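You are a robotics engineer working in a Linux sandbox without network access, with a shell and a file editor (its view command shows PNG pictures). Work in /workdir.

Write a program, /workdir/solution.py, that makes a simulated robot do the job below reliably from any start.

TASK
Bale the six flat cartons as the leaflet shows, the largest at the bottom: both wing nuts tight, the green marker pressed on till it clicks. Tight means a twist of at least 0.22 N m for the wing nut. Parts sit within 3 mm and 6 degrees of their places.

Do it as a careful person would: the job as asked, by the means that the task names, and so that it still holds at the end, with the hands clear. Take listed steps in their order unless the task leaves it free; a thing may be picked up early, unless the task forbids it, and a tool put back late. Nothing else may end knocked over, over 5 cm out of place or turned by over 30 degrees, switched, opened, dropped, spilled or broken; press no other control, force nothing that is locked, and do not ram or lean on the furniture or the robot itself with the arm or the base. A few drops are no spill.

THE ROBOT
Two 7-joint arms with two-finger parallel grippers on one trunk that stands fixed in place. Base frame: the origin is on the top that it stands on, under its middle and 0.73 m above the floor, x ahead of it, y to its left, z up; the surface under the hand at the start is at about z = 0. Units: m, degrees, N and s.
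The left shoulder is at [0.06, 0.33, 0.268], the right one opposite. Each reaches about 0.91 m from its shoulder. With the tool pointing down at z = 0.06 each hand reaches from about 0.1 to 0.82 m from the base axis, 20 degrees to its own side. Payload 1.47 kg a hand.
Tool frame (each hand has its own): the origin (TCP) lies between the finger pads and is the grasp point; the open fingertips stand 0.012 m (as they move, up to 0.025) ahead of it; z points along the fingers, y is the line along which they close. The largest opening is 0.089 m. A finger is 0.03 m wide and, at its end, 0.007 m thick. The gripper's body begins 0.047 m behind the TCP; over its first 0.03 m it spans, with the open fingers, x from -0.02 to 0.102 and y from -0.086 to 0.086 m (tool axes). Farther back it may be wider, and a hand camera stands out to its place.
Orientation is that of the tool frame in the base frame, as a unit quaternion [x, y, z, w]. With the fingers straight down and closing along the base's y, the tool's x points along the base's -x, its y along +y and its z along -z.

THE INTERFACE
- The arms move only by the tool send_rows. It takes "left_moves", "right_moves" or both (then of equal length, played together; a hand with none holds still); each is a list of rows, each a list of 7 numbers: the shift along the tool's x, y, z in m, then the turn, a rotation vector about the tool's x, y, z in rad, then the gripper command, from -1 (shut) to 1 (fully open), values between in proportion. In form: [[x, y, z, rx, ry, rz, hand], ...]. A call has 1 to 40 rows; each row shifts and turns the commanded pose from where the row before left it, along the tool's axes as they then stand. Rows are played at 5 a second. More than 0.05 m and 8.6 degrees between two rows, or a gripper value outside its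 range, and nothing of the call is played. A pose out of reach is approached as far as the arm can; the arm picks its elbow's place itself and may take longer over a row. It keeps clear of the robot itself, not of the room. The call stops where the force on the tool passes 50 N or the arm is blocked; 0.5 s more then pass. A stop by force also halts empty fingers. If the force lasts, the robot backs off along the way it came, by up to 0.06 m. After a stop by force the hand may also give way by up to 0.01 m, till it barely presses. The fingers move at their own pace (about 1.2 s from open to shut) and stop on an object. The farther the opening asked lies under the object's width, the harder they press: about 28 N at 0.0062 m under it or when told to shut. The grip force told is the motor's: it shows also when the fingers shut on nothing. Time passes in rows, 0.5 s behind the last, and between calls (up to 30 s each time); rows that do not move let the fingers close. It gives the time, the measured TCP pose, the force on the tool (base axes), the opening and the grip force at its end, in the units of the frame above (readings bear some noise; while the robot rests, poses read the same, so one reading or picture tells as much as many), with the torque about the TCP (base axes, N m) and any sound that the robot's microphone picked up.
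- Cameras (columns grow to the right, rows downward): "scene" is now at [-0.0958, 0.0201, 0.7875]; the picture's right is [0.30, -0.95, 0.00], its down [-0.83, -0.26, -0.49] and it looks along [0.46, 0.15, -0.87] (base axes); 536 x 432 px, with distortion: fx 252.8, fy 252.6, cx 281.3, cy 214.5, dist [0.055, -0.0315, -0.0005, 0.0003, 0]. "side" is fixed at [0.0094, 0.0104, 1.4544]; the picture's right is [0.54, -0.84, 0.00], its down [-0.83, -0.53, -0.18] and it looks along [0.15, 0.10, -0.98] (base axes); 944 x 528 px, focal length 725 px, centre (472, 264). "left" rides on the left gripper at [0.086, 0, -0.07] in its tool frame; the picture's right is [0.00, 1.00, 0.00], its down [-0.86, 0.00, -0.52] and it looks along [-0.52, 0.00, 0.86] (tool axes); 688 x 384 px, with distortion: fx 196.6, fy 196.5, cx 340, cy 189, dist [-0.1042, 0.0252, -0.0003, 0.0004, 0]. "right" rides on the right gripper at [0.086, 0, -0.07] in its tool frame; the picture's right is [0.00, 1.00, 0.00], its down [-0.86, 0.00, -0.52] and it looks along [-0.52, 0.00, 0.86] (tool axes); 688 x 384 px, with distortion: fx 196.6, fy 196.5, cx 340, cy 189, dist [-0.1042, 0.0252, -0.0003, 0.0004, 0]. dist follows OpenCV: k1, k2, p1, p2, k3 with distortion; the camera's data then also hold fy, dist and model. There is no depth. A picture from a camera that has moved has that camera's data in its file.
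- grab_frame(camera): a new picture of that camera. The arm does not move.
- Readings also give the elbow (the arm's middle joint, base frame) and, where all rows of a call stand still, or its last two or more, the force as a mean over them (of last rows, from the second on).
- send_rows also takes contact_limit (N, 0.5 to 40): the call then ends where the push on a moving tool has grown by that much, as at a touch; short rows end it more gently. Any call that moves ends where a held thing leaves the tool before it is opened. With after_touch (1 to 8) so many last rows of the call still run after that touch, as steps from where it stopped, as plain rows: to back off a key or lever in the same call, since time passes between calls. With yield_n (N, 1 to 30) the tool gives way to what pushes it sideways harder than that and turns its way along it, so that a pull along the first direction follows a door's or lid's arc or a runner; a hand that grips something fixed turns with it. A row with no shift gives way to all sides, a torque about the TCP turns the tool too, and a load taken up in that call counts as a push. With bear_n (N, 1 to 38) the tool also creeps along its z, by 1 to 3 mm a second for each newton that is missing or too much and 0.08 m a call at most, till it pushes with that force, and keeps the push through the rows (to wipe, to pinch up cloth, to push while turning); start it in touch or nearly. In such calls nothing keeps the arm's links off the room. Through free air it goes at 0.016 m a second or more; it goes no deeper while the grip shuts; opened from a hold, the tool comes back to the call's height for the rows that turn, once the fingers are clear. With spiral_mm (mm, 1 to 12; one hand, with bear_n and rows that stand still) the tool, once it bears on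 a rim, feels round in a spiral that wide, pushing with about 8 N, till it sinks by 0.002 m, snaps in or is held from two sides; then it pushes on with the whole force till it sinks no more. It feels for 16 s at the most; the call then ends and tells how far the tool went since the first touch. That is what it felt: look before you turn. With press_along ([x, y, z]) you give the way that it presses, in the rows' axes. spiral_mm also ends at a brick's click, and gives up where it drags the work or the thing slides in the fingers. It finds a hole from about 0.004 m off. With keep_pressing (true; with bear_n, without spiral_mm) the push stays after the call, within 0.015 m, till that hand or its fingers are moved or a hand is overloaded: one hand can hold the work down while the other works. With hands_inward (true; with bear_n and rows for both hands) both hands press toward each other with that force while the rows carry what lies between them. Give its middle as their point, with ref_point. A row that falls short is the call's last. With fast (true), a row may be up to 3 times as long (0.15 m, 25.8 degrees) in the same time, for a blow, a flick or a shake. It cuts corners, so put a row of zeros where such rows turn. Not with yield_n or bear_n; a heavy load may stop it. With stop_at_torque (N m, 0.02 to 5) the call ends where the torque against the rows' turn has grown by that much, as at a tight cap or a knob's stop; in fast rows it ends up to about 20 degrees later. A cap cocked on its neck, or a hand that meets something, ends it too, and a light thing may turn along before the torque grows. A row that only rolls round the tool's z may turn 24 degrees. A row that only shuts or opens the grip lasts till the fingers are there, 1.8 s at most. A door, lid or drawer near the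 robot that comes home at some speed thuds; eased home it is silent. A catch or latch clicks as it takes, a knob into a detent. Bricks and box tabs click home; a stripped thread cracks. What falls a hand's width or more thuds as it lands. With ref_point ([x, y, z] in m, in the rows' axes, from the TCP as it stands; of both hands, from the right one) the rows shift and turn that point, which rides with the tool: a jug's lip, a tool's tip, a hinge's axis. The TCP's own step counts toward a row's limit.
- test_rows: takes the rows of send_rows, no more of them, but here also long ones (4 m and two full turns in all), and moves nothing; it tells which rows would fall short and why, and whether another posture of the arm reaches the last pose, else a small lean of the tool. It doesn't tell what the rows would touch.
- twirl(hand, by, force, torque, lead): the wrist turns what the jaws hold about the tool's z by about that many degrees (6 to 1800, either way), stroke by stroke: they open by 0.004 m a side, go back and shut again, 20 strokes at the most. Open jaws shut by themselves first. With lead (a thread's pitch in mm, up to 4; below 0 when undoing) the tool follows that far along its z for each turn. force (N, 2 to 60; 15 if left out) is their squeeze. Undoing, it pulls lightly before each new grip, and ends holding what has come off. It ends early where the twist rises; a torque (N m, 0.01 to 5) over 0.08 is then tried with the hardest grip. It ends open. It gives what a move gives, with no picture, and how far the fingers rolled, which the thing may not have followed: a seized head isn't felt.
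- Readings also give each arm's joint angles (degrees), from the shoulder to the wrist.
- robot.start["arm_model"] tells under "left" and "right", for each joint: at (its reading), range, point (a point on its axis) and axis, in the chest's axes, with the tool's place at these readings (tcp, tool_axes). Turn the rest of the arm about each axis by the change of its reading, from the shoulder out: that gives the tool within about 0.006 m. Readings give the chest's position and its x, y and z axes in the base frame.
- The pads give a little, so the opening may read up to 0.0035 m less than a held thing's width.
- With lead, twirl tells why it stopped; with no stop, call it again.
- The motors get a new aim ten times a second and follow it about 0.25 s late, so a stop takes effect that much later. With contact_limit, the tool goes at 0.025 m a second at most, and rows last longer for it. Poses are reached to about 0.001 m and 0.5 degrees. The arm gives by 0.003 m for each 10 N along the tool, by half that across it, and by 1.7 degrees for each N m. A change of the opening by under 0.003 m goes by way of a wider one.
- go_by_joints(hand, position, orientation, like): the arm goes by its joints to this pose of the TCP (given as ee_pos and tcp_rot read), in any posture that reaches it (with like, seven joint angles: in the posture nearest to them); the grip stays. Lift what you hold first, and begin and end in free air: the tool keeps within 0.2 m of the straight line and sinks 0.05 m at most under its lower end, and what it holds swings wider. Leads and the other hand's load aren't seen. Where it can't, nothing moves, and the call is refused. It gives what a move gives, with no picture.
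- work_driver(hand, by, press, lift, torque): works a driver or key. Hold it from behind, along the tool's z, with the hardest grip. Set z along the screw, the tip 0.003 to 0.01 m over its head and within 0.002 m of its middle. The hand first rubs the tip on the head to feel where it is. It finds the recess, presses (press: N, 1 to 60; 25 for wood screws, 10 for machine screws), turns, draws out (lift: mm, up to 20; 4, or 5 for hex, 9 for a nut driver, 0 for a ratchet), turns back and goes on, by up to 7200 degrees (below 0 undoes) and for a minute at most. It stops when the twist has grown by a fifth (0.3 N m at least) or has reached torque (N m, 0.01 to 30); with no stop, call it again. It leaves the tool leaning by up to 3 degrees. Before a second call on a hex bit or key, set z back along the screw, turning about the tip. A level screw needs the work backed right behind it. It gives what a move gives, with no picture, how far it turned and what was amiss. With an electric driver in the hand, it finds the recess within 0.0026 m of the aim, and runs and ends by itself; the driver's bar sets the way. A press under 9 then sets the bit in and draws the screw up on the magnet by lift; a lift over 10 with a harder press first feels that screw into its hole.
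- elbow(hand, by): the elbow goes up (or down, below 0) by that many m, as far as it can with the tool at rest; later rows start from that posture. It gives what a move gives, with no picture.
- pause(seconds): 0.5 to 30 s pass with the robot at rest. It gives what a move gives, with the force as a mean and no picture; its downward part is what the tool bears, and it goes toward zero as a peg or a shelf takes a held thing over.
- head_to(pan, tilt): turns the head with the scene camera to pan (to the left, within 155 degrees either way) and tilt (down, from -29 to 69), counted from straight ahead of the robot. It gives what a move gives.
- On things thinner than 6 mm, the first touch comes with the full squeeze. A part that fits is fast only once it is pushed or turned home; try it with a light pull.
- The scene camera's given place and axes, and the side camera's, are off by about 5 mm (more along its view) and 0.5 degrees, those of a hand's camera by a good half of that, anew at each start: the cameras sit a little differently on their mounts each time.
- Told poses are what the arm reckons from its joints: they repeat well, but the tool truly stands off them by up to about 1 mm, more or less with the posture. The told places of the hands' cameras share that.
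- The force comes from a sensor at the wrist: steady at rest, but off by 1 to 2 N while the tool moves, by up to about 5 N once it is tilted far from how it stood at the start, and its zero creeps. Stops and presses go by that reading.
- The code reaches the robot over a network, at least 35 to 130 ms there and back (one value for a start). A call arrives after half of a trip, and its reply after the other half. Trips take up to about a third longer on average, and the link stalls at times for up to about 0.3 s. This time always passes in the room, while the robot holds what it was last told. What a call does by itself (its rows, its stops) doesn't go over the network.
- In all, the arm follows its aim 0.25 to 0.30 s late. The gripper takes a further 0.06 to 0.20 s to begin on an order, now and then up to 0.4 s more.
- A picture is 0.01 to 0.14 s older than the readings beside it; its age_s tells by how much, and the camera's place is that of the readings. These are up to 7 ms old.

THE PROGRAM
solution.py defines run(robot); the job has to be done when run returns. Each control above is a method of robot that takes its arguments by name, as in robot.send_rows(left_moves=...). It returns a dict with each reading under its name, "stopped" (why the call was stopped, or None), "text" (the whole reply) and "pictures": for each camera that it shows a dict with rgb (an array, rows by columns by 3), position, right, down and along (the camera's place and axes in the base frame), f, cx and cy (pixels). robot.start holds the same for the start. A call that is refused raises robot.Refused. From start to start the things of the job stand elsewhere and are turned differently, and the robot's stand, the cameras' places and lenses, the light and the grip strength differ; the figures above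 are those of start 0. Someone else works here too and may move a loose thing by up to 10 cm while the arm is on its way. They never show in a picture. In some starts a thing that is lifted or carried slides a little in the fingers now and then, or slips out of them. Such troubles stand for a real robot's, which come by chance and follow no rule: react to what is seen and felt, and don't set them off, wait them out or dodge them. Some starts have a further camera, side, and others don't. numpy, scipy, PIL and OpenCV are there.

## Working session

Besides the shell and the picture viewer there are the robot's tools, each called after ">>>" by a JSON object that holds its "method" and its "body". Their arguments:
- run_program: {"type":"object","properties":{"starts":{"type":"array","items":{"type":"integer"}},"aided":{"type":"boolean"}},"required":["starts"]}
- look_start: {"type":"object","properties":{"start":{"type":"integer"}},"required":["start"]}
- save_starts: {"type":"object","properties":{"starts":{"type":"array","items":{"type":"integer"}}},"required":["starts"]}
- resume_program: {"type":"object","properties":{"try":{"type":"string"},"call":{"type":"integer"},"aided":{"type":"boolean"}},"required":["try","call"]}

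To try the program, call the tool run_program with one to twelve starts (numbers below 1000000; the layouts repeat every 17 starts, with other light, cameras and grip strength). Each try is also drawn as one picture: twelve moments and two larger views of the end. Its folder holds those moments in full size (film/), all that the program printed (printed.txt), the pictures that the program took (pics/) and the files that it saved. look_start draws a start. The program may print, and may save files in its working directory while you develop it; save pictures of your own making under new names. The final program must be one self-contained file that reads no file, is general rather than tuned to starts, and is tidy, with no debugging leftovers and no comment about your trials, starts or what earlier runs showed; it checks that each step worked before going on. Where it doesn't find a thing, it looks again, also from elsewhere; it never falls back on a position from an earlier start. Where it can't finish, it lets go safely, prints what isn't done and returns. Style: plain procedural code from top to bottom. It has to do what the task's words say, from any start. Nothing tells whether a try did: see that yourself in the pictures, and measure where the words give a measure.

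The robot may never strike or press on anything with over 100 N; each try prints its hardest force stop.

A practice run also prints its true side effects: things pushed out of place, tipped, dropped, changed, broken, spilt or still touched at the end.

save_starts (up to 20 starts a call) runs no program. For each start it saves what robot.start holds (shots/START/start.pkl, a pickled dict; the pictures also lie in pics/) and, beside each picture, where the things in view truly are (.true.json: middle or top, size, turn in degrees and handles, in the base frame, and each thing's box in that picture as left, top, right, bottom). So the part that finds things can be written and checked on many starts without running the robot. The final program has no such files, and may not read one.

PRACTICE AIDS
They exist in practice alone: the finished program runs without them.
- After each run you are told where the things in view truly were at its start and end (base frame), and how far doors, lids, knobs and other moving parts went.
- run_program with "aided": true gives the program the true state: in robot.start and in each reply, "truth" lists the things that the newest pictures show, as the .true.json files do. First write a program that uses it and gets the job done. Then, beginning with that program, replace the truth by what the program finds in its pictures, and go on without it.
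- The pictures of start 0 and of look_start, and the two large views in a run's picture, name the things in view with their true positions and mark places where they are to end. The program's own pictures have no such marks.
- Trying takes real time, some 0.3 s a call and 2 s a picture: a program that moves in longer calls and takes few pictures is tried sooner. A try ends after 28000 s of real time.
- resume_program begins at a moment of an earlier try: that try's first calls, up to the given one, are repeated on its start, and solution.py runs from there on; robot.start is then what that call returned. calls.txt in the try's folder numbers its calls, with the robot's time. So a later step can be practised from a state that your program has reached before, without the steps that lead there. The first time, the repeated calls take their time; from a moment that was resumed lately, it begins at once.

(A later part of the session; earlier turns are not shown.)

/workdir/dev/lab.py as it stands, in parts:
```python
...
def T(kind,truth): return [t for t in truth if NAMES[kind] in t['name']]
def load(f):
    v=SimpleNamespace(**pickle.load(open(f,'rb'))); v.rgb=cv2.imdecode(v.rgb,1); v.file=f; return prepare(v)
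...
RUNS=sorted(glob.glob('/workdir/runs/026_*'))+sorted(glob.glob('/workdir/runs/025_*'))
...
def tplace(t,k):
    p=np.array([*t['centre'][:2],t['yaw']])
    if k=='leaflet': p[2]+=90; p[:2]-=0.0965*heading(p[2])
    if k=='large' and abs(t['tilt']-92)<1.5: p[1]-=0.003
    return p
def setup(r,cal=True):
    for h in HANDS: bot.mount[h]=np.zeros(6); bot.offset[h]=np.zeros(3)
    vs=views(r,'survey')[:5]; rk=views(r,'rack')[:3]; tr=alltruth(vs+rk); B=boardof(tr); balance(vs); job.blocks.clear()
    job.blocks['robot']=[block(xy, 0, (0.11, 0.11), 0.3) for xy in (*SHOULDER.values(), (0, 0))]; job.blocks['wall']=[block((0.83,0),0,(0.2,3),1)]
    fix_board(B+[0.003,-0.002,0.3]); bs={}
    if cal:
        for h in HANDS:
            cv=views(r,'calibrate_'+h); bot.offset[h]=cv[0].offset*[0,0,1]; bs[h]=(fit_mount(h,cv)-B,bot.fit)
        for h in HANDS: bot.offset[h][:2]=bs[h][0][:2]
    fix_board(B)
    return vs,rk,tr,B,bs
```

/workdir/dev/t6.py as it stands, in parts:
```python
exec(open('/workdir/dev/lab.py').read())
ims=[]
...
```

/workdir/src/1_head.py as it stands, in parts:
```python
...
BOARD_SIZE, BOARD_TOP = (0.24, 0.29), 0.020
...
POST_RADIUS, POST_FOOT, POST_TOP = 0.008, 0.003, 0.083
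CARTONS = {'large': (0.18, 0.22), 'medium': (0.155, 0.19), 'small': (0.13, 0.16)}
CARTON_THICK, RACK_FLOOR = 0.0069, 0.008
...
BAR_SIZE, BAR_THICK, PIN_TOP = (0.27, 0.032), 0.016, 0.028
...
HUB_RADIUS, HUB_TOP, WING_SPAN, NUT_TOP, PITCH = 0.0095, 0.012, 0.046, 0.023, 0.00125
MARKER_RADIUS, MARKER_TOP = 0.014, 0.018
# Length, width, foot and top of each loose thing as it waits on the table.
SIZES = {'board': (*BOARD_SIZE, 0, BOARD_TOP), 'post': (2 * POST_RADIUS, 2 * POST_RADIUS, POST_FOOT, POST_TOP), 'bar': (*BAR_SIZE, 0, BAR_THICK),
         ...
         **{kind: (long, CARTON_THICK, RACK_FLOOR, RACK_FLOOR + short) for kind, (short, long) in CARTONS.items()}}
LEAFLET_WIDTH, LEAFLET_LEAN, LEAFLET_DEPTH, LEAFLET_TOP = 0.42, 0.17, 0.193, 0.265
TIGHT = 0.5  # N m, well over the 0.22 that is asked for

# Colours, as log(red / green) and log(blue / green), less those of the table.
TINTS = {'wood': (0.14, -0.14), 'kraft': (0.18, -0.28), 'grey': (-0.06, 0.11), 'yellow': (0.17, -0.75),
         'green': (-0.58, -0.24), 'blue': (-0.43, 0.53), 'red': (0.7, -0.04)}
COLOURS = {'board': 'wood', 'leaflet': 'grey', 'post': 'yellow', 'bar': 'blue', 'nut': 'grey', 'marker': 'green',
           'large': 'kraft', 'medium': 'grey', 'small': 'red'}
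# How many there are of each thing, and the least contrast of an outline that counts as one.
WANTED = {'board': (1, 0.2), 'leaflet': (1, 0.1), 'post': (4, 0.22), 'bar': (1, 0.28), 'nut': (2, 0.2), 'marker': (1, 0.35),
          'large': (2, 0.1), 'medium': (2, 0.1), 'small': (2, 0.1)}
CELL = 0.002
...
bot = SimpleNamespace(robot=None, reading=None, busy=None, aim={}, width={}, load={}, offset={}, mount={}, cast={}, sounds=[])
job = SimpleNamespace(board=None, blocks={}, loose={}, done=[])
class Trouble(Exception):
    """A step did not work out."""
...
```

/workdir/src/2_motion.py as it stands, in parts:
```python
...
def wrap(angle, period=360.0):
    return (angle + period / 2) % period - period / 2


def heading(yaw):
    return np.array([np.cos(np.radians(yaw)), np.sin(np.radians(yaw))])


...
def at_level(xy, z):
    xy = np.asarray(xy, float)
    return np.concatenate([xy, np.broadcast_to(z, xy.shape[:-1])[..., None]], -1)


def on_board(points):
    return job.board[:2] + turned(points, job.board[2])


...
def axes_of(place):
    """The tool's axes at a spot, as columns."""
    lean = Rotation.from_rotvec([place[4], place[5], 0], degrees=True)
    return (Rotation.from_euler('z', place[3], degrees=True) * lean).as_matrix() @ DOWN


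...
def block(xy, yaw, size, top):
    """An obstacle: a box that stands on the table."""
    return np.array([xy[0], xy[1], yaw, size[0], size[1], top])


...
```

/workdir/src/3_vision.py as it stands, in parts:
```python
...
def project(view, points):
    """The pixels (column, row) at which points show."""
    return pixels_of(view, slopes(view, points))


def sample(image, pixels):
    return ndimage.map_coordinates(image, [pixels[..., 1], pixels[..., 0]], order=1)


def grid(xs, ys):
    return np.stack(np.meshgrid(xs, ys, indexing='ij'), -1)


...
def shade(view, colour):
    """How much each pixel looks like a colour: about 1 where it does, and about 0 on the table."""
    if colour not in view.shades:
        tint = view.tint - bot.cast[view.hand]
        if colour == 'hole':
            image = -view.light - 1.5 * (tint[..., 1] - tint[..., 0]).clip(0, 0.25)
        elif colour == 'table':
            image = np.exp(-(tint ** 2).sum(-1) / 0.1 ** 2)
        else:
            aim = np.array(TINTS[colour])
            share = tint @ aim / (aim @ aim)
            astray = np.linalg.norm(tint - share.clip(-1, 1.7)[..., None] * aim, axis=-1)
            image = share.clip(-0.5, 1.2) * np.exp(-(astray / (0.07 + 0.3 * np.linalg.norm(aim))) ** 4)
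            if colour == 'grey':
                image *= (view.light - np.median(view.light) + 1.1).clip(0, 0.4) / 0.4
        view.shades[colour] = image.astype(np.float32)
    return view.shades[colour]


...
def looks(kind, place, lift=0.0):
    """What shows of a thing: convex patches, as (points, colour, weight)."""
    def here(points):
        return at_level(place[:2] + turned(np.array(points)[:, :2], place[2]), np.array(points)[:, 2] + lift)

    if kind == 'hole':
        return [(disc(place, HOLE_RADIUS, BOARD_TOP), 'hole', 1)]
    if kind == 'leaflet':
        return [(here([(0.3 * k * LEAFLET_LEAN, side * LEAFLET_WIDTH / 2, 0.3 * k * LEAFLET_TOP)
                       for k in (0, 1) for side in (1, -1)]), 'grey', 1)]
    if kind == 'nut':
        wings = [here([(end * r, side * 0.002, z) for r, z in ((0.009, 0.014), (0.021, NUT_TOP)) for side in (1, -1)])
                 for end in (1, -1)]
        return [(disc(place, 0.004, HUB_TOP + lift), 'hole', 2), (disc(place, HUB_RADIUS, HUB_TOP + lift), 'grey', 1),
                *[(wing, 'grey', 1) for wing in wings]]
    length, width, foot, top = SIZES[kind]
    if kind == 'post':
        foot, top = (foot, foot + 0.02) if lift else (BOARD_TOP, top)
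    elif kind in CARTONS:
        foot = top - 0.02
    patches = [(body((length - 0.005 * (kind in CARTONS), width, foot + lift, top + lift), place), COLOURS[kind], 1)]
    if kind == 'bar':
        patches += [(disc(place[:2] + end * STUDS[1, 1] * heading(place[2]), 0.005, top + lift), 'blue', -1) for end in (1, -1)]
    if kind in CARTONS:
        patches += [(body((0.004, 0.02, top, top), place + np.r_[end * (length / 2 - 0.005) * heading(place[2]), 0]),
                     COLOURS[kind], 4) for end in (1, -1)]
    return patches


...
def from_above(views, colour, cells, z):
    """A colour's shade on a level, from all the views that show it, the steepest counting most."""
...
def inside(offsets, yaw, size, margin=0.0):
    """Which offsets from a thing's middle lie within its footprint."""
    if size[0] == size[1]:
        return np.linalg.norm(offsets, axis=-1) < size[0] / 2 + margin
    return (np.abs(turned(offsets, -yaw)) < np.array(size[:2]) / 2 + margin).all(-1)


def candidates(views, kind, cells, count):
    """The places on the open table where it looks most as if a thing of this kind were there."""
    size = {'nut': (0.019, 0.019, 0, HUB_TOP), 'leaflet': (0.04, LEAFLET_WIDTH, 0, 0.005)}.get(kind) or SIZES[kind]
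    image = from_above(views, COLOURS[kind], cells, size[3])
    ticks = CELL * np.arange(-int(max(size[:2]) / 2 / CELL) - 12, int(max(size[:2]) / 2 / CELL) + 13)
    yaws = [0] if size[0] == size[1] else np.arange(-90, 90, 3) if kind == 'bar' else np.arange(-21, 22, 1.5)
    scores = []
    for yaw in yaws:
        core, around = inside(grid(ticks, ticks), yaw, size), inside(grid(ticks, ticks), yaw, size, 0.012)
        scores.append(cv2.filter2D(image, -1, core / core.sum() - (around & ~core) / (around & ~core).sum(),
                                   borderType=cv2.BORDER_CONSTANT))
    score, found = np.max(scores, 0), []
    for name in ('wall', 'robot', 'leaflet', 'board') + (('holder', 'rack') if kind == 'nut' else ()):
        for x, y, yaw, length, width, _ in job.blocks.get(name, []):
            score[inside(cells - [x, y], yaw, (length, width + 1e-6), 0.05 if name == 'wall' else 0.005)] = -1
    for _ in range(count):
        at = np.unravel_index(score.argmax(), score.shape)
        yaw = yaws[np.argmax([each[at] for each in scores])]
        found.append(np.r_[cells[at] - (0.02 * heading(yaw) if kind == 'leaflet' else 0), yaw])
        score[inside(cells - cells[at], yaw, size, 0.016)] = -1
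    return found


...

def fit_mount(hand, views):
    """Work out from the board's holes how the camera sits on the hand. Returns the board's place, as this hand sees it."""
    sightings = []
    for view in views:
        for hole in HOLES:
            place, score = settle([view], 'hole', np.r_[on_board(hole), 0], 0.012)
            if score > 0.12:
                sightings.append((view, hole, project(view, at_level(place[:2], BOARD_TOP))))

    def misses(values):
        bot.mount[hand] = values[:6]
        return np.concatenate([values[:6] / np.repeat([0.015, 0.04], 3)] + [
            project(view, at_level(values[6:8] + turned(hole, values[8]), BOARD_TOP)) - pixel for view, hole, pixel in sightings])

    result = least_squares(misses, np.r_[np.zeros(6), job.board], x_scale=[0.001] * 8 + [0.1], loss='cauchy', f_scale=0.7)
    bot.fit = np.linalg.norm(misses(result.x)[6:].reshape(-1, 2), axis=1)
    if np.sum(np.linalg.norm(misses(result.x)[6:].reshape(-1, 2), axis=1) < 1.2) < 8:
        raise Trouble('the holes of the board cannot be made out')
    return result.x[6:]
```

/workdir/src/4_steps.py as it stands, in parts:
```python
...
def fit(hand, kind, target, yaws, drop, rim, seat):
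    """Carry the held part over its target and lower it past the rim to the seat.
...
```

View /workdir/pics/m.png

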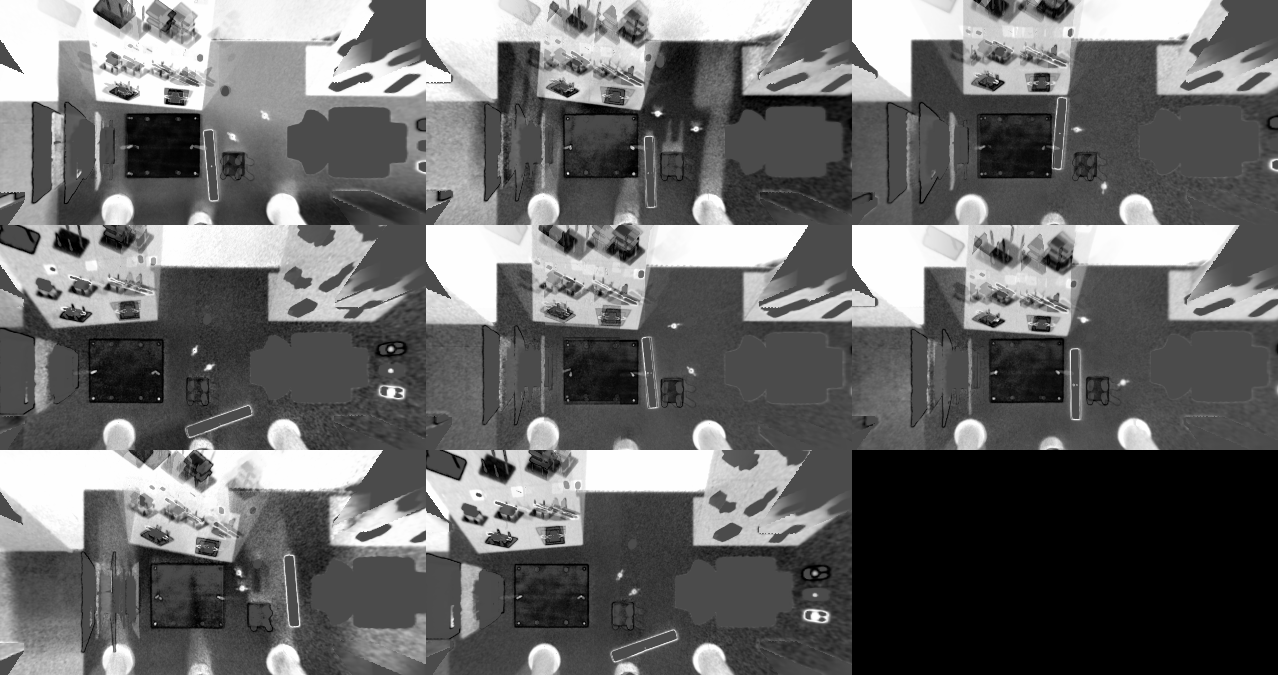

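```bash
cd /workdir && cat runs/028_start28/printed.txt | cut -c1-400 | head -12; python - <<'E'
s=open('src/3_vision.py').read()
a=s.index("def candidates(")
s=s[:a]+'''def overlap(kind, offsets, yaw):
    """Which offsets between two things of a kind would make them overlap."""
    return inside(offsets, yaw, 2 * np.array(SIZES[kind][:2]), 0.006)


def candidates(views, kind, cells, count):
    """The places on the open table where it looks most as if a thing of this kind were there."""
    size = {'nut': (2 * HUB_RADIUS, 2 * HUB_RADIUS, 0, HUB_TOP)}.get(kind, SIZES[kind])
    image = from_above(views, COLOURS[kind], cells, size[3])
    ticks = CELL * np.arange(-int(max(size[:2]) / 2 / CELL) - 12, int(max(size[:2]) / 2 / CELL) + 13)
    yaws = [0] if size[0] == size[1] else np.arange(-90, 90, 3) if kind == 'bar' else np.arange(-21, 22, 1.5)
    scores = []
    for yaw in yaws:
        core, around = inside(grid(ticks, ticks), yaw, size), inside(grid(ticks, ticks), yaw, size, 0.012)
        scores.append(cv2.filter2D(image, -1, core / core.sum() - (around & ~core) / (around & ~core).sum(),
                                   borderType=cv2.BORDER_CONSTANT))
    score, found = np.max(scores, 0), []
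    for name in ('wall', 'robot', 'board') + ('leaflet',) * (kind != 'leaflet') + ('holder', 'rack') * (kind == 'nut'):
        for x, y, yaw, length, width, _ in job.blocks.get(name, []):
            score[inside(cells - [x, y], yaw, (length, width + 1e-6), 0.04 if name == 'wall' else 0.005)] = -1
    for _ in range(count):
        at = np.unravel_index(score.argmax(), score.shape)
        found.append(np.r_[cells[at], yaws[np.argmax([each[at] for each in scores])]])
        score[overlap(kind, cells - cells[at], found[-1][2])] = -1
    return found


def find(views, kind, around=None):
    """The places of the things of a kind that the views show, the plainest first."""
    if around is None:
        cells = grid(np.arange(0.4 if kind == 'leaflet' else 0, 0.8, CELL), np.arange(-0.8, 0.6, CELL))
    else:
        cells = around[:2] + grid(*[np.arange(-0.17, 0.17, CELL)] * 2)
    count, least = WANTED[kind]
    fits = [settle(views, kind, place, 0.008) for place in candidates(views, kind, cells, 2 * count + 2)]
    found = []
    for place, score in sorted(fits, key=lambda fit: -fit[1]):
        if score > least and not any(overlap(kind, place[:2] - other[:2], other[2]) for other in found):
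            found.append(place)
    return found[:count]


def locate(kind, view, place):
    """Where a thing that was last seen at a place is now, by a close view; None if it is not there."""
    seen, score = settle([view], kind, place, 0.012)
    return seen if score > 1.2 * WANTED[kind][1] and np.linalg.norm(seen[:2] - place[:2]) < 0.02 else None


def held(kind, view, drop):
    """How far the middle of the held part lies from the TCP, along the fingers' faces."""
    middle = view.place[:3] + axes_of(view.place) @ bot.load[view.hand].mean(0)
    seen, score = settle([view], kind, np.r_[middle[:2], view.place[3]], 0.01, view.place[2] - drop - SIZES[kind][2])
    if score < WANTED[kind][1]:
        raise Trouble(f'the {kind} does not sit well in the fingers')
    return (seen[:2] - view.place[:2]) @ heading(view.place[3])


def off_centre(kind, level, view):
    """How far the top carton lies off the board's middle: across, and along at either of its flaps."""
    def edge(side, along):
        outward = np.arange(-0.015, 0.011 if kind == 'large' else 0.03, 0.00025)
        cells = grid(outward + np.abs(side) @ CARTONS[kind] / 2, along + np.linspace(-0.02, 0.02, 21)) @ [side, np.abs(side[::-1])]
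        profile = sample(shade(view, COLOURS[kind]), project(view, at_level(on_board(cells), level + CARTON_THICK))).mean(1)
        return outward[ndimage.gaussian_filter1d(profile, 5, order=1).argmin()]

    return np.array([edge(np.array(side), along) - edge(-np.array(side), along) for side, along in EDGES]) / 2


'''+s[s.index("def fit_mount("):]
s=s.replace("    bot.fit = np.linalg.norm(misses(result.x)[6:].reshape(-1, 2), axis=1)\n","")
s=s.replace("""        return [(here([(0.3 * k * LEAFLET_LEAN, side""","""        return [(here([(0.3 * k * LEAFLET_LEAN - SIZES[kind][0] / 2, side""")
s=s.replace("image = share.clip(-0.5, 1.2) *","image = share.clip(-0.5, 1.7 if colour == 'grey' else 1.2) *")
s=s.replace("""        elif colour == 'table':
            image = np.exp(-(tint ** 2).sum(-1) / 0.1 ** 2)
""","")
open('src/3_vision.py','w').write(s)
s=open('src/1_head.py').read()
a=s.index("# Length, width, foot and top"); b=s.index("TIGHT =")
s=s[:a]+'''LEAFLET_WIDTH, LEAFLET_LEAN, LEAFLET_DEPTH, LEAFLET_TOP = 0.42, 0.17, 0.193, 0.265
BENCH_BEHIND = 0.42  # from the board's middle to the back of the bench that it is screwed to
# Length, width, foot and top of each thing as it waits on the table; of a leaflet, its lowest strip.
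SIZES = {'board': (*BOARD_SIZE, 0, BOARD_TOP), 'leaflet': (0.04, LEAFLET_WIDTH, 0, 0.005),
         'post': (2 * POST_RADIUS, 2 * POST_RADIUS, POST_FOOT, POST_TOP), 'bar': (*BAR_SIZE, 0, BAR_THICK),
         'nut': (WING_SPAN, 2 * HUB_RADIUS, 0, NUT_TOP), 'marker': (2 * MARKER_RADIUS, 2 * MARKER_RADIUS, 0, MARKER_TOP),
         **{kind: (long, CARTON_THICK, RACK_FLOOR, RACK_FLOOR + short) for kind, (short, long) in CARTONS.items()}}
# Where a carton on the pile is measured and pushed: an edge's outward normal, and the place along that edge.
EDGES = (((1, 0), 0.0), ((0, 1), 0.045), ((0, 1), -0.045))
'''+s[b:]
s=s.replace("'leaflet': (1, 0.1)","'leaflet': (2, 0.12)")
open('src/1_head.py','w').write(s)
s=open('dev/lab.py').read()
s=s.replace("p[:2]-=0.0965*heading(p[2])","p[:2]-=0.0765*heading(p[2])").replace("(fit_mount(h,cv)-B,bot.fit)","(fit_mount(h,cv+[v for v in vs+rk if v.hand==h])-B,0)").replace("block((0.83,0),0,(0.2,3),1)","block((B[0]+.52,0),0,(0.2,3),1)")
open('dev/lab.py','w').write(s)
E
cat > dev/t2.py <<'E'
exec(open('/workdir/dev/lab.py').read())
def err(p,ts,k):
    d=min([p-t for t in ts],key=lambda d:np.hypot(*d[:2])) if ts else np.ones(3)
    return (f"({d[0]*1000:.0f},{d[1]*1000:.0f},{wrap(d[2],180) if k not in('post','marker') else 0:.0f})" if np.hypot(*d[:2])<0.02 else f"@{p[0]:.2f},{p[1]:.2f}")
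_s=settle; FITS=[]
def settle(*a,**k):
    r=_s(*a,**k); FITS.append(r); return r
for r in RUNS[int(sys.argv[1])::2]:
    vs,rk,tr,B,bs=setup(r,len(sys.argv)>2)
    for k in ('leaflet','nut','large','medium','small'):
        use_=rk if k in CARTONS else vs
        if not use_: continue
        ts=[tplace(t,k) for t in T(k,tr)]; FITS.clear(); t0=time.time()
        f=find(use_,k,on_board([0,.3]) if k in CARTONS else None)
        print(k,r[-7:],' '.join(f"{s:.2f}"+err(p,ts,k)+'*'*any(p is q for q in f) for p,s in sorted(FITS,key=lambda x:-x[1])[:4]),'%.0fs'%(time.time()-t0))
        if k=='leaflet':
            job.blocks['leaflet']=[block(p[:2]+0.0765*heading(p[2]),p[2],(0.193,0.42),0.2) for p in f]
            job.blocks['holder']=[block(B[:2]-[.07,.285],0,(.09,.09),.02)]; job.blocks['rack']=[block(B[:2]+[0,.29],0,(.22,.2),.02)]
E
(python dev/t2.py 0 > /tmp/a0 & python dev/t2.py 1 > /tmp/a1; wait); cat /tmp/a0 /tmp/a1 | sort
```

```text
75 [ 0.2213 -0.2107  0.1286 75.2071  0.0209 -0.1608] [52.1, 25.8, 24.5, 102.1, -12.9, 54.9, -22.8]
the arm was held up on its way 
45 [ 0.2312 -0.1637  0.1491 50.9267  0.2069 -0.0985] [50.4, 16.0, 22.0, 111.5, -7.3, 54.0, -53.1]
105 [  0.2212  -0.2116   0.1308 104.7929   0.2025   0.3006] [49.2, 26.1, 27.9, 102.1, -14.4, 55.0, 7.7]
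Not finished: end
EXC Trouble('end') 6
events [(3, 'left hand out of reach, approached as far as the arm can: row 13 (row 13: the arm would meet the other arm; short by 0.014 m and 2.0 degrees)')]
large start17 0.32(1,1,0)* 0.27(1,1,-0)* 0.15(1,-8,7) 0.12@0.39,0.50 3s
large start18 0.22(-3,2,-0)* 0.22(-5,-7,0)* 0.12@0.32,0.43 0.09@0.30,0.42 3s
large start19 0.24(-4,-6,0)* 0.09(-16,11,6) 0.09(7,-8,-7) 0.09@0.34,0.30 4s
large start20 0.22(-5,1,-0)* 0.19(-2,-8,0)* 0.08@0.27,0.48 0.08@0.27,0.48 4s
large start21 0.24(4,-3,0)* 0.24(4,-2,0)* 0.11@0.32,0.48 0.10@0.30,0.51 4s
large start22 0.22(-1,0,-1)* 0.20(-1,-7,1)* 0.12@0.32,0.43 0.09@0.29,0.45 4s
large start23 0.21(-0,1,-0)* 0.18(-1,-5,2)* 0.10@0.32,0.63 0.07@0.32,0.64 4s
large start24 0.26(2,1,-1)* 0.26(2,-2,-0)* 0.13@0.32,0.43 0.10@0.38,0.45 4s
large start25 0.27(-1,2,-0)* 0.22(-1,6,-0)* 0.12@0.32,0.43 0.11@0.27,0.46 4s
large start26 0.21(-6,-7,0)* 0.19(-6,4,0)* 0.11@0.31,0.43 0.11@0.35,0.30 4s
large start27 0.22(-3,-8,1)* 0.20(-2,1,-0)* 0.11@0.32,0.43 0.09(-2,-14,7) 4s
large start28 0.24(-4,-0,-1)* 0.23(-4,-4,-0)* 0.13@0.32,0.38 0.10@0.39,0.41 4s
leaflet _start2 0.53@0.54,-0.69* 0.28(-2,-2,-0)* 0.21@0.60,-0.66 0.10@0.58,0.12 2s
leaflet _start6 0.37@0.53,-0.48* 0.28(-1,-1,-0)* 0.16@0.67,0.39 0.13@0.59,-0.59 2s
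leaflet start11 0.24@0.53,-0.68* 0.24(-1,2,-1)* 0.18@0.55,-0.80 0.15@0.59,-0.66 3s
leaflet start17 0.34@0.53,-0.63* 0.23@0.58,-0.72* 0.21@0.60,-0.59 0.13@0.58,0.27 2s
leaflet start18 0.31@0.53,-0.64* 0.27@0.59,-0.64* 0.21@0.56,-0.77 0.18(-4,1,-1) 2s
leaflet start19 0.43@0.54,-0.67* 0.33(-1,3,-1)* 0.21@0.60,-0.63 0.17@0.59,-0.77 2s
leaflet start20 0.24@0.48,-0.59* 0.24(-3,-11,0)* 0.10@0.54,0.16 0.08@0.54,-0.60 2s
leaflet start21 0.29@0.54,-0.63* 0.23(-0,-2,-0)* 0.14@0.61,-0.59 0.12@0.58,-0.74 2s
leaflet start22 0.39(1,-0,-0)* 0.22@0.54,-0.57* 0.20@0.61,-0.64 0.12@0.57,-0.76 2s
leaflet start23 0.36@0.53,-0.48* 0.24(1,-5,0)* 0.13@0.68,0.47 0.12@0.59,-0.60 2s
leaflet start24 0.37@0.54,-0.66* 0.23@0.60,-0.65* 0.21(1,-3,-0) 0.12@0.57,-0.77 2s
leaflet start25 0.34@0.53,-0.64* 0.18@0.59,-0.63* 0.17(-1,0,1) 0.17@0.58,-0.77 2s
leaflet start26 0.31@0.54,-0.65* 0.26(1,-0,1)* 0.17@0.60,-0.64 0.14@0.58,-0.78 3s
leaflet start27 0.28@0.54,-0.67* 0.28(-2,-0,-0)* 0.15@0.60,-0.63 0.14@0.56,-0.75 3s
leaflet start28 0.28@0.53,-0.60* 0.27(-3,3,-1)* 0.17@0.57,-0.79 0.12@0.57,-0.63 2s
medium start17 0.41(1,1,-0)* 0.38(0,2,-0)* 0.17@0.42,0.40 0.16@0.22,0.38 3s
medium start18 0.20(-4,-1,-0)* 0.19@0.34,0.34* 0.08@0.20,0.35 0.06@0.23,0.37 3s
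medium start19 0.18(-3,5,-1)* 0.13@0.24,0.51* 0.13@0.34,0.35 0.09@0.23,0.37 4s
medium start20 0.21(-1,-3,0)* 0.12@0.30,0.39* 0.10@0.17,0.38 0.07@0.19,0.40 4s
medium start21 0.25(6,-2,1)* 0.23(4,-1,-0)* 0.07@0.18,0.40 0.06@0.20,0.37 4s
medium start22 0.23(-0,-3,-0)* 0.15(-2,1,0)* 0.15@0.24,0.29 0.08@0.18,0.32 4s
medium start23 0.24(1,2,0)* 0.22(-0,-1,0)* 0.13@0.24,0.45 0.11@0.17,0.43 4s
medium start24 0.31(2,1,-0)* 0.29(2,-1,0)* 0.12@0.25,0.43 0.10@0.23,0.37 4s
medium start25 0.24(-0,5,-1)* 0.16(14,7,-0)* 0.10@0.17,0.36 0.08@0.20,0.33 4s
medium start26 0.17(-6,-1,0)* 0.14(7,6,-0)* 0.09@0.23,0.34 0.08@0.23,0.37 4s
medium start27 0.18(-3,-2,-0)* 0.13(12,3,-0)* 0.08@0.19,0.32 0.08@0.18,0.35 4s
medium start28 0.23(-4,-2,-0)* 0.21(-4,0,-0)* 0.14@0.25,0.46 0.08@0.23,0.31 4s
nut _start2 0.80(1,-1,0)* 0.67(0,-1,-1)* 0.26@0.12,-0.33 0.13@0.50,0.52 6s
nut _start6 0.45(-1,-0,2)* 0.36(-1,2,2)* 0.34@0.25,-0.74 0.29@0.23,-0.78 6s
nut start11 0.58(-1,4,-2)* 0.53(-1,3,-1)* 0.25@0.12,0.33 0.13@0.50,0.47 6s
nut start17 0.57(2,0,-1)* 0.41(1,0,-1)* 0.25@0.49,0.28 0.22@0.54,0.09 6s
nut start18 0.39(-5,3,-1)* 0.36(-6,4,-6)* 0.13@0.46,0.30 0.08@0.00,-0.41 6s
nut start19 0.56(0,5,0)* 0.56(0,4,1)* 0.21@0.12,0.33 0.18@0.12,-0.33 5s
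nut start20 0.51(-4,5,-1)* 0.46(-5,3,0)* 0.32@0.24,-0.01 0.28@0.17,-0.01 6s
nut start21 0.44(-1,2,3)* 0.34(-1,1,-1)* 0.34@0.31,-0.00 0.06@0.00,-0.42 6s
nut start22 0.44(3,-1,-1)* 0.43(5,-0,0)* 0.17@0.52,-0.77 0.13@0.55,-0.77 6s
nut start23 0.54(-3,-2,-2)* 0.51(-2,-1,0)* 0.38@0.22,-0.74 0.34@0.23,-0.79 6s
nut start24 0.76(1,-3,2)* 0.54(0,-4,-1)* 0.23@0.48,0.27 0.22@0.48,0.23 6s
nut start25 0.62(-4,4,-1)* 0.52(-5,3,-1)* 0.25@0.64,0.07 0.11@0.52,0.52 6s
nut start26 0.58(-1,0,1)* 0.46(-1,0,0)* 0.33@0.30,-0.07 0.15@0.50,0.52 6s
nut start27 0.38(2,5,-1)* 0.25(2,6,0)* 0.09@0.51,0.51 0.06@0.02,-0.40 7s
nut start28 0.63(-4,1,-1)* 0.59(-3,1,1)* 0.26@0.12,0.33 0.16@0.50,0.47 6s
small start17 0.45(0,2,0)* 0.34(0,3,-0)* 0.25@0.37,0.36 0.23@0.25,0.36 4s
small start18 0.29(-3,4,1)* 0.29(-3,4,1) 0.26(-3,2,-2)* 0.24(-3,1,2) 4s
small start19 0.26(-4,6,0)* 0.26(-4,6,0) 0.26(-3,3,-0)* 0.17@0.37,0.31 4s
small start20 0.34(-2,3,1)* 0.32(7,3,-0) 0.23(-1,2,0)* 0.11(2,-17,19) 4s
small start21 0.34(5,0,1)* 0.28(5,-0,-0)* 0.20@0.42,0.36 0.19@0.26,0.36 6s
small start22 0.34(-1,2,1)* 0.34(-1,2,1) 0.26(-0,0,-2)* 0.22@0.37,0.31 5s
small start23 0.32(0,2,0)* 0.32(0,2,0) 0.26(0,2,-0)* 0.21(8,2,1) 5s
small start24 0.43(2,2,0)* 0.30(2,1,-1)* 0.26@0.38,0.31 0.24@0.25,0.31 5s
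small start25 0.33(-1,8,0)* 0.25(-0,7,-1)* 0.23@0.27,0.31 0.12(1,-5,11) 5s
small start26 0.28(-4,3,0)* 0.28(-4,3,0) 0.27(-5,8,-0)* 0.27(-5,8,-0) 5s
small start27 0.31(-2,3,0)* 0.24(-2,2,-1)* 0.13@0.36,0.37 0.12@0.27,0.32 5s
small start28 0.37(-4,1,-0)* 0.26(-3,-0,-1)* 0.21@0.25,0.26 0.14(-4,10,-8) 5s
```

```bash
cd /workdir && python - <<'E'
s=open('src/3_vision.py').read()
s=s.replace('''    return inside(offsets, yaw, 2 * np.array(SIZES[kind][:2]), 0.006)
''','''    return inside(offsets, yaw, 2 * np.array(SIZES[kind][:2]), 0.15 if kind == 'leaflet' else 0.006)


def occupied(kind, cells):
    """Which places cannot hold a thing of this kind, since something else is there."""
    names = ['wall', 'robot', 'board'] + ['leaflet'] * (kind != 'leaflet') + ['holder', 'rack', ('bar', 0)] * (kind == 'nut')
    return np.any([inside(cells - [x, y], yaw, (length, width), 0.008)
                   for name in names for x, y, yaw, length, width, _ in job.blocks.get(name, [])], 0)
''')
a=s.index("    for name in ('wall', 'robot', 'board') +"); b=s.index("    for _ in range(count):")
s=s[:a]+"    score[occupied(kind, cells)] = -1\n"+s[b:]
s=s.replace('''    if size[0] == size[1]:
        return np.linalg.norm(offsets, axis=-1) < size[0] / 2 + margin
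''','')
s=s.replace("""    if around is None:
        cells = grid(np.arange(0.4 if kind == 'leaflet' else 0, 0.8, CELL), np.arange(-0.8, 0.6, CELL))
    else:
        cells = around[:2] + grid(*[np.arange(-0.17, 0.17, CELL)] * 2)
""","""    if around is not None:
        cells = around[:2] + grid(*[np.arange(-0.17, 0.17, CELL)] * 2)
    elif kind == 'leaflet':
        cells = grid(np.arange(0.35, 0.75, CELL), np.arange(-1.0, 0.6, CELL))
    else:
        cells = grid(np.arange(0, 0.75, CELL), np.arange(-0.55, 0.55, CELL))
""")
s=s.replace("""        if score > least and not any(overlap(kind, place[:2] - other[:2], other[2]) for other in found):""","""        doubled = any(overlap(kind, place[:2] - other[:2], other[2]) for other in found)
        if score > least and not doubled and not occupied(kind, place[:2]):""")
open('src/3_vision.py','w').write(s)
s=open('dev/t2.py').read()
s=s.replace("('leaflet','nut','large','medium','small')","sys.argv[2].split(',')").replace("len(sys.argv)>2","True")
s+="        if k=='bar': job.blocks['bar',0]=[block(p,p[2],BAR_SIZE,.02) for p in f]\n"
open('dev/t2.py','w').write(s)
E
K=leaflet,bar,nut,post,marker,large,medium; (python dev/t2.py 0 $K > /tmp/a0 & python dev/t2.py 1 $K > /tmp/a1; wait); cat /tmp/a0 /tmp/a1 | sort | awk '{n=($1=="post")?6:($1=="bar"||$1=="marker")?4:5; s=""; for(i=1;i<=n;i++) s=s" "$i; print s}' | sed 's/start//'
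```

```text
 bar _2 0.40(1,-0,-0)* 0.09@0.30,0.49
 bar _6 0.36(-2,-1,1)* 0.07@0.37,0.47
 bar 11 0.44(1,-2,0)* 0.08@0.32,0.40
 bar 17 0.43(1,-0,0)* 0.11@0.30,0.56
 bar 18 0.39(-1,1,-0)* 0.08@0.31,0.49
 bar 19 0.41(2,-0,0)* 0.09@0.30,0.49
 bar 20 0.44(1,-1,0)* 0.10@0.23,0.55
 bar 21 0.39(-0,0,-0)* 0.09@0.32,0.55
 bar 22 0.39(-1,-2,-0)* 0.08@0.31,0.49
 bar 23 0.39(-3,-1,1)* 0.12@0.05,0.09
 bar 24 0.41(-0,0,-1)* 0.10@0.31,0.49
 bar 25 0.38(0,1,0)* 0.09@0.31,0.49
 bar 26 0.39(0,1,0)* 0.10@0.46,0.03
 bar 27 0.35(2,-1,0)* 0.09@0.32,0.49
 bar 28 0.47(2,-2,0)* 0.09@0.30,0.49
 large 17 0.27(-1,-3,0)* 0.20(-0,-1,1)* 0.11@0.40,0.50
 large 18 0.27(-1,-3,0)* 0.27(-0,-1,-1)* 0.10@0.30,0.46
 large 19 0.27(-1,-4,-0)* 0.22(-0,-0,-0)* 0.13@0.32,0.43
 large 20 0.24(-5,1,0)* 0.23(-2,-2,0)* 0.08@0.23,0.51
 large 21 0.22(-1,0,-0)* 0.21(-1,-3,0)* 0.11@0.32,0.48
 large 22 0.28(-1,-2,0)* 0.24(-1,0,-1)* 0.10(1,18,-11)
 large 23 0.22(-1,1,-1)* 0.19(-1,-4,1)* 0.13(-9,-17,-13)
 large 24 0.26(-0,-3,-0)* 0.25(-0,-1,-1)* 0.13@0.32,0.43
 large 25 0.28(-1,-3,0)* 0.24(-1,-1,0)* 0.13@0.32,0.43
 large 26 0.30(-1,-3,0)* 0.25(-1,-0,-1)* 0.15(-0,-14,7)
 large 27 0.25(-2,-5,0)* 0.23(-2,-2,0)* 0.12@0.27,0.45
 large 28 0.28(-1,-3,-0)* 0.24(-1,1,-1)* 0.14@0.32,0.38
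 leaflet _2 0.54@0.54,-0.69* 0.29(-1,-8,-1)* 0.07@0.73,0.38
 leaflet _6 0.36@0.75,-0.96 0.36@0.54,-0.48* 0.32(0,-4,0)*
 leaflet 11 0.29(0,4,-0)* 0.18@0.55,-0.80* 0.11@0.75,0.40
 leaflet 17 0.30(0,0,0)* 0.23@0.59,-0.72* 0.12@0.37,-0.97
 leaflet 18 0.24(0,-1,0)* 0.18@0.59,-0.78* 0.05@0.36,-1.01
 leaflet 19 0.43@0.54,-0.68* 0.33(-1,1,-1)* 0.16@0.75,-0.46
 leaflet 20 0.32@0.49,-0.63* 0.26@0.69,-0.97 0.10@0.55,0.17
 leaflet 21 0.25(-1,0,-1)* 0.15@0.60,-0.75* 0.07@0.73,-0.19
 leaflet 22 0.36(1,1,-0)* 0.12@0.59,-0.80* 0.12@0.75,-0.48
 leaflet 23 0.34@0.54,-0.48* 0.31@0.74,-0.95 0.30(1,-3,0)*
 leaflet 24 0.50@0.54,-0.69* 0.26(-0,-1,-0)* 0.18@0.75,-0.54
 leaflet 25 0.25(3,-1,1)* 0.17@0.59,-0.79* 0.07@0.72,0.38
 leaflet 26 0.38@0.54,-0.68* 0.20(-0,-0,-1)* 0.07@0.74,0.39
 leaflet 27 0.27(-1,0,-1)* 0.17@0.59,-0.79* 0.04@0.73,-0.26
 leaflet 28 0.44@0.54,-0.73* 0.32(1,4,-0)* 0.11@0.73,-0.51
 marker _2 0.56(1,-0,0)* 0.24@0.22,-0.48
 marker _6 0.54(1,-0,0)* 0.19@0.38,-0.21
 marker 11 0.52(1,-0,0)* 0.23@0.44,-0.54
 marker 17 0.62(0,1,0)* 0.23@0.21,-0.53
 marker 18 0.62(0,0,0)* 0.25@0.22,-0.48
 marker 19 0.52(1,1,0)* 0.24@0.22,-0.48
 marker 20 0.70(1,0,0)* 0.24@0.40,-0.53
 marker 21 0.56(0,0,0)* 0.22@0.45,-0.53
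 marker 22 0.56(1,-1,0)* 0.23@0.22,-0.48
 marker 23 0.59(1,-1,0)* 0.22@0.21,-0.38
 marker 24 0.64(-0,-0,0)* 0.24@0.22,-0.48
 marker 25 0.64(1,-1,0)* 0.24@0.22,-0.48
 marker 26 0.54(0,1,0)* 0.24@0.22,-0.48
 marker 27 0.51(1,-1,0)* 0.22@0.44,-0.49
 marker 28 0.62(1,-0,0)* 0.24@0.44,-0.53
 medium 17 0.42(-1,-1,0)* 0.37(0,0,0)* 0.16@0.22,0.38
 medium 18 0.23(-1,-1,-0)* 0.23(0,-1,0)* 0.08@0.18,0.35
 medium 19 0.28(0,-1,-0)* 0.19(-1,-2,-0)* 0.14@0.24,0.51
 medium 20 0.25(-0,-0,-0)* 0.19@0.29,0.39* 0.11@0.17,0.37
 medium 21 0.25(-1,-0,-0)* 0.23(0,0,0)* 0.09@0.24,0.32
 medium 22 0.24(-1,-0,0)* 0.23(-0,0,0)* 0.17@0.24,0.31
 medium 23 0.25(1,2,-0)* 0.23(-0,-0,-0)* 0.12@0.24,0.45
 medium 24 0.29(1,-0,0)* 0.29(0,-2,0)* 0.12@0.25,0.43
 medium 25 0.25(-1,-1,-0)* 0.20(15,-0,-0)* 0.10@0.17,0.35
 medium 26 0.25(-0,0,-0)* 0.23(-1,-1,-0)* 0.11@0.20,0.33
 medium 27 0.25(-0,-1,0)* 0.21(-2,-2,0)* 0.09@0.20,0.32
 medium 28 0.24(-0,0,0)* 0.24(-1,-1,-0)* 0.12@0.34,0.46
 nut _2 0.80(1,0,1)* 0.67(-1,-0,0)* 0.14@0.50,0.53
 nut _6 0.48(-0,1,1)* 0.38(-1,1,2)* 0.24@0.17,-0.15
 nut 11 0.58(0,0,-2)* 0.53(0,-0,-1)* 0.09@0.01,-0.41
 nut 17 0.58(0,0,1)* 0.42(0,1,1)* 0.26@0.32,-0.02
 nut 18 0.39(0,-0,0)* 0.37(-0,-0,-1)* 0.13@0.50,0.53
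 nut 19 0.58(0,0,1)* 0.57(0,0,-1)* 0.15@0.67,-0.07
 nut 20 0.65(0,0,0)* 0.56(0,0,0)* 0.33@0.24,-0.01
 nut 21 0.46(-1,0,1)* 0.35(-2,0,-1)* 0.13@0.52,-0.54
 nut 22 0.58(0,-0,0)* 0.53(1,0,1)* 0.18@0.53,-0.57
 nut 23 0.59(-1,0,-1)* 0.52(-1,0,-1)* 0.11@-0.00,-0.42
 nut 24 0.75(-0,-0,2)* 0.55(1,0,-1)* 0.09@0.66,0.52
 nut 25 0.62(1,0,-1)* 0.52(0,0,-1)* 0.12@0.50,0.53
 nut 26 0.58(0,0,1)* 0.46(0,-0,0)* 0.33@0.32,-0.07
 nut 27 0.39(2,0,0)* 0.26(1,-1,-1)* 0.14@0.65,0.52
 nut 28 0.66(-0,0,-1)* 0.62(1,-0,1)* 0.16@0.50,0.47
 post _2 0.57(-1,-0,0)* 0.52(-0,0,0)* 0.50(-1,-0,0)* 0.41(-1,-1,0)*
 post _6 0.46(-1,0,0)* 0.45(-1,0,0)* 0.39(-2,-0,0)* 0.37(-2,0,0)*
 post 11 0.52(-2,-2,0)* 0.50(-2,-2,0)* 0.43(-1,-1,0)* 0.38(-2,-1,0)*
 post 17 0.48(-1,1,0)* 0.45(-0,1,0)* 0.44(-1,0,0)* 0.40(-1,0,0)*
 post 18 0.51(-1,-1,0)* 0.49(-1,-1,0)* 0.47(0,-0,0)* 0.38(-1,-1,0)*
 post 19 0.50(-1,-0,0)* 0.49(-2,-0,0)* 0.47(-1,-0,0)* 0.39(-2,-0,0)*
 post 20 0.57(-1,-0,0)* 0.55(-1,0,0)* 0.51(-1,-0,0)* 0.51(-1,-0,0)
 post 21 0.43(-2,0,0)* 0.43(-1,0,0)* 0.40(-1,1,0)* 0.39(-1,0,0)*
 post 22 0.54(-1,-1,0)* 0.51(-2,-1,0)* 0.46(-0,-0,0)* 0.37(-1,-0,0)*
 post 23 0.51(-2,-0,0)* 0.48(-1,-0,0)* 0.48(-1,-0,0) 0.46(-2,-0,0)*
 post 24 0.54(-1,-0,0)* 0.50(-2,-0,0)* 0.46(-0,0,0)* 0.38(-1,-0,0)*
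 post 25 0.56(-1,-0,0)* 0.52(-1,-0,0)* 0.49(-2,-1,0)* 0.41(-1,-0,0)*
 post 26 0.51(-1,-1,0)* 0.49(-1,-1,0)* 0.46(0,-0,0)* 0.39(-2,-0,0)*
 post 27 0.42(-1,-1,0)* 0.40(-2,-2,0)* 0.38(0,-1,0)* 0.33(-0,-1,0)*
 post 28 0.58(-1,-1,0)* 0.55(-2,-0,0)* 0.45(-0,-0,0)* 0.37(-1,-1,0)*
```

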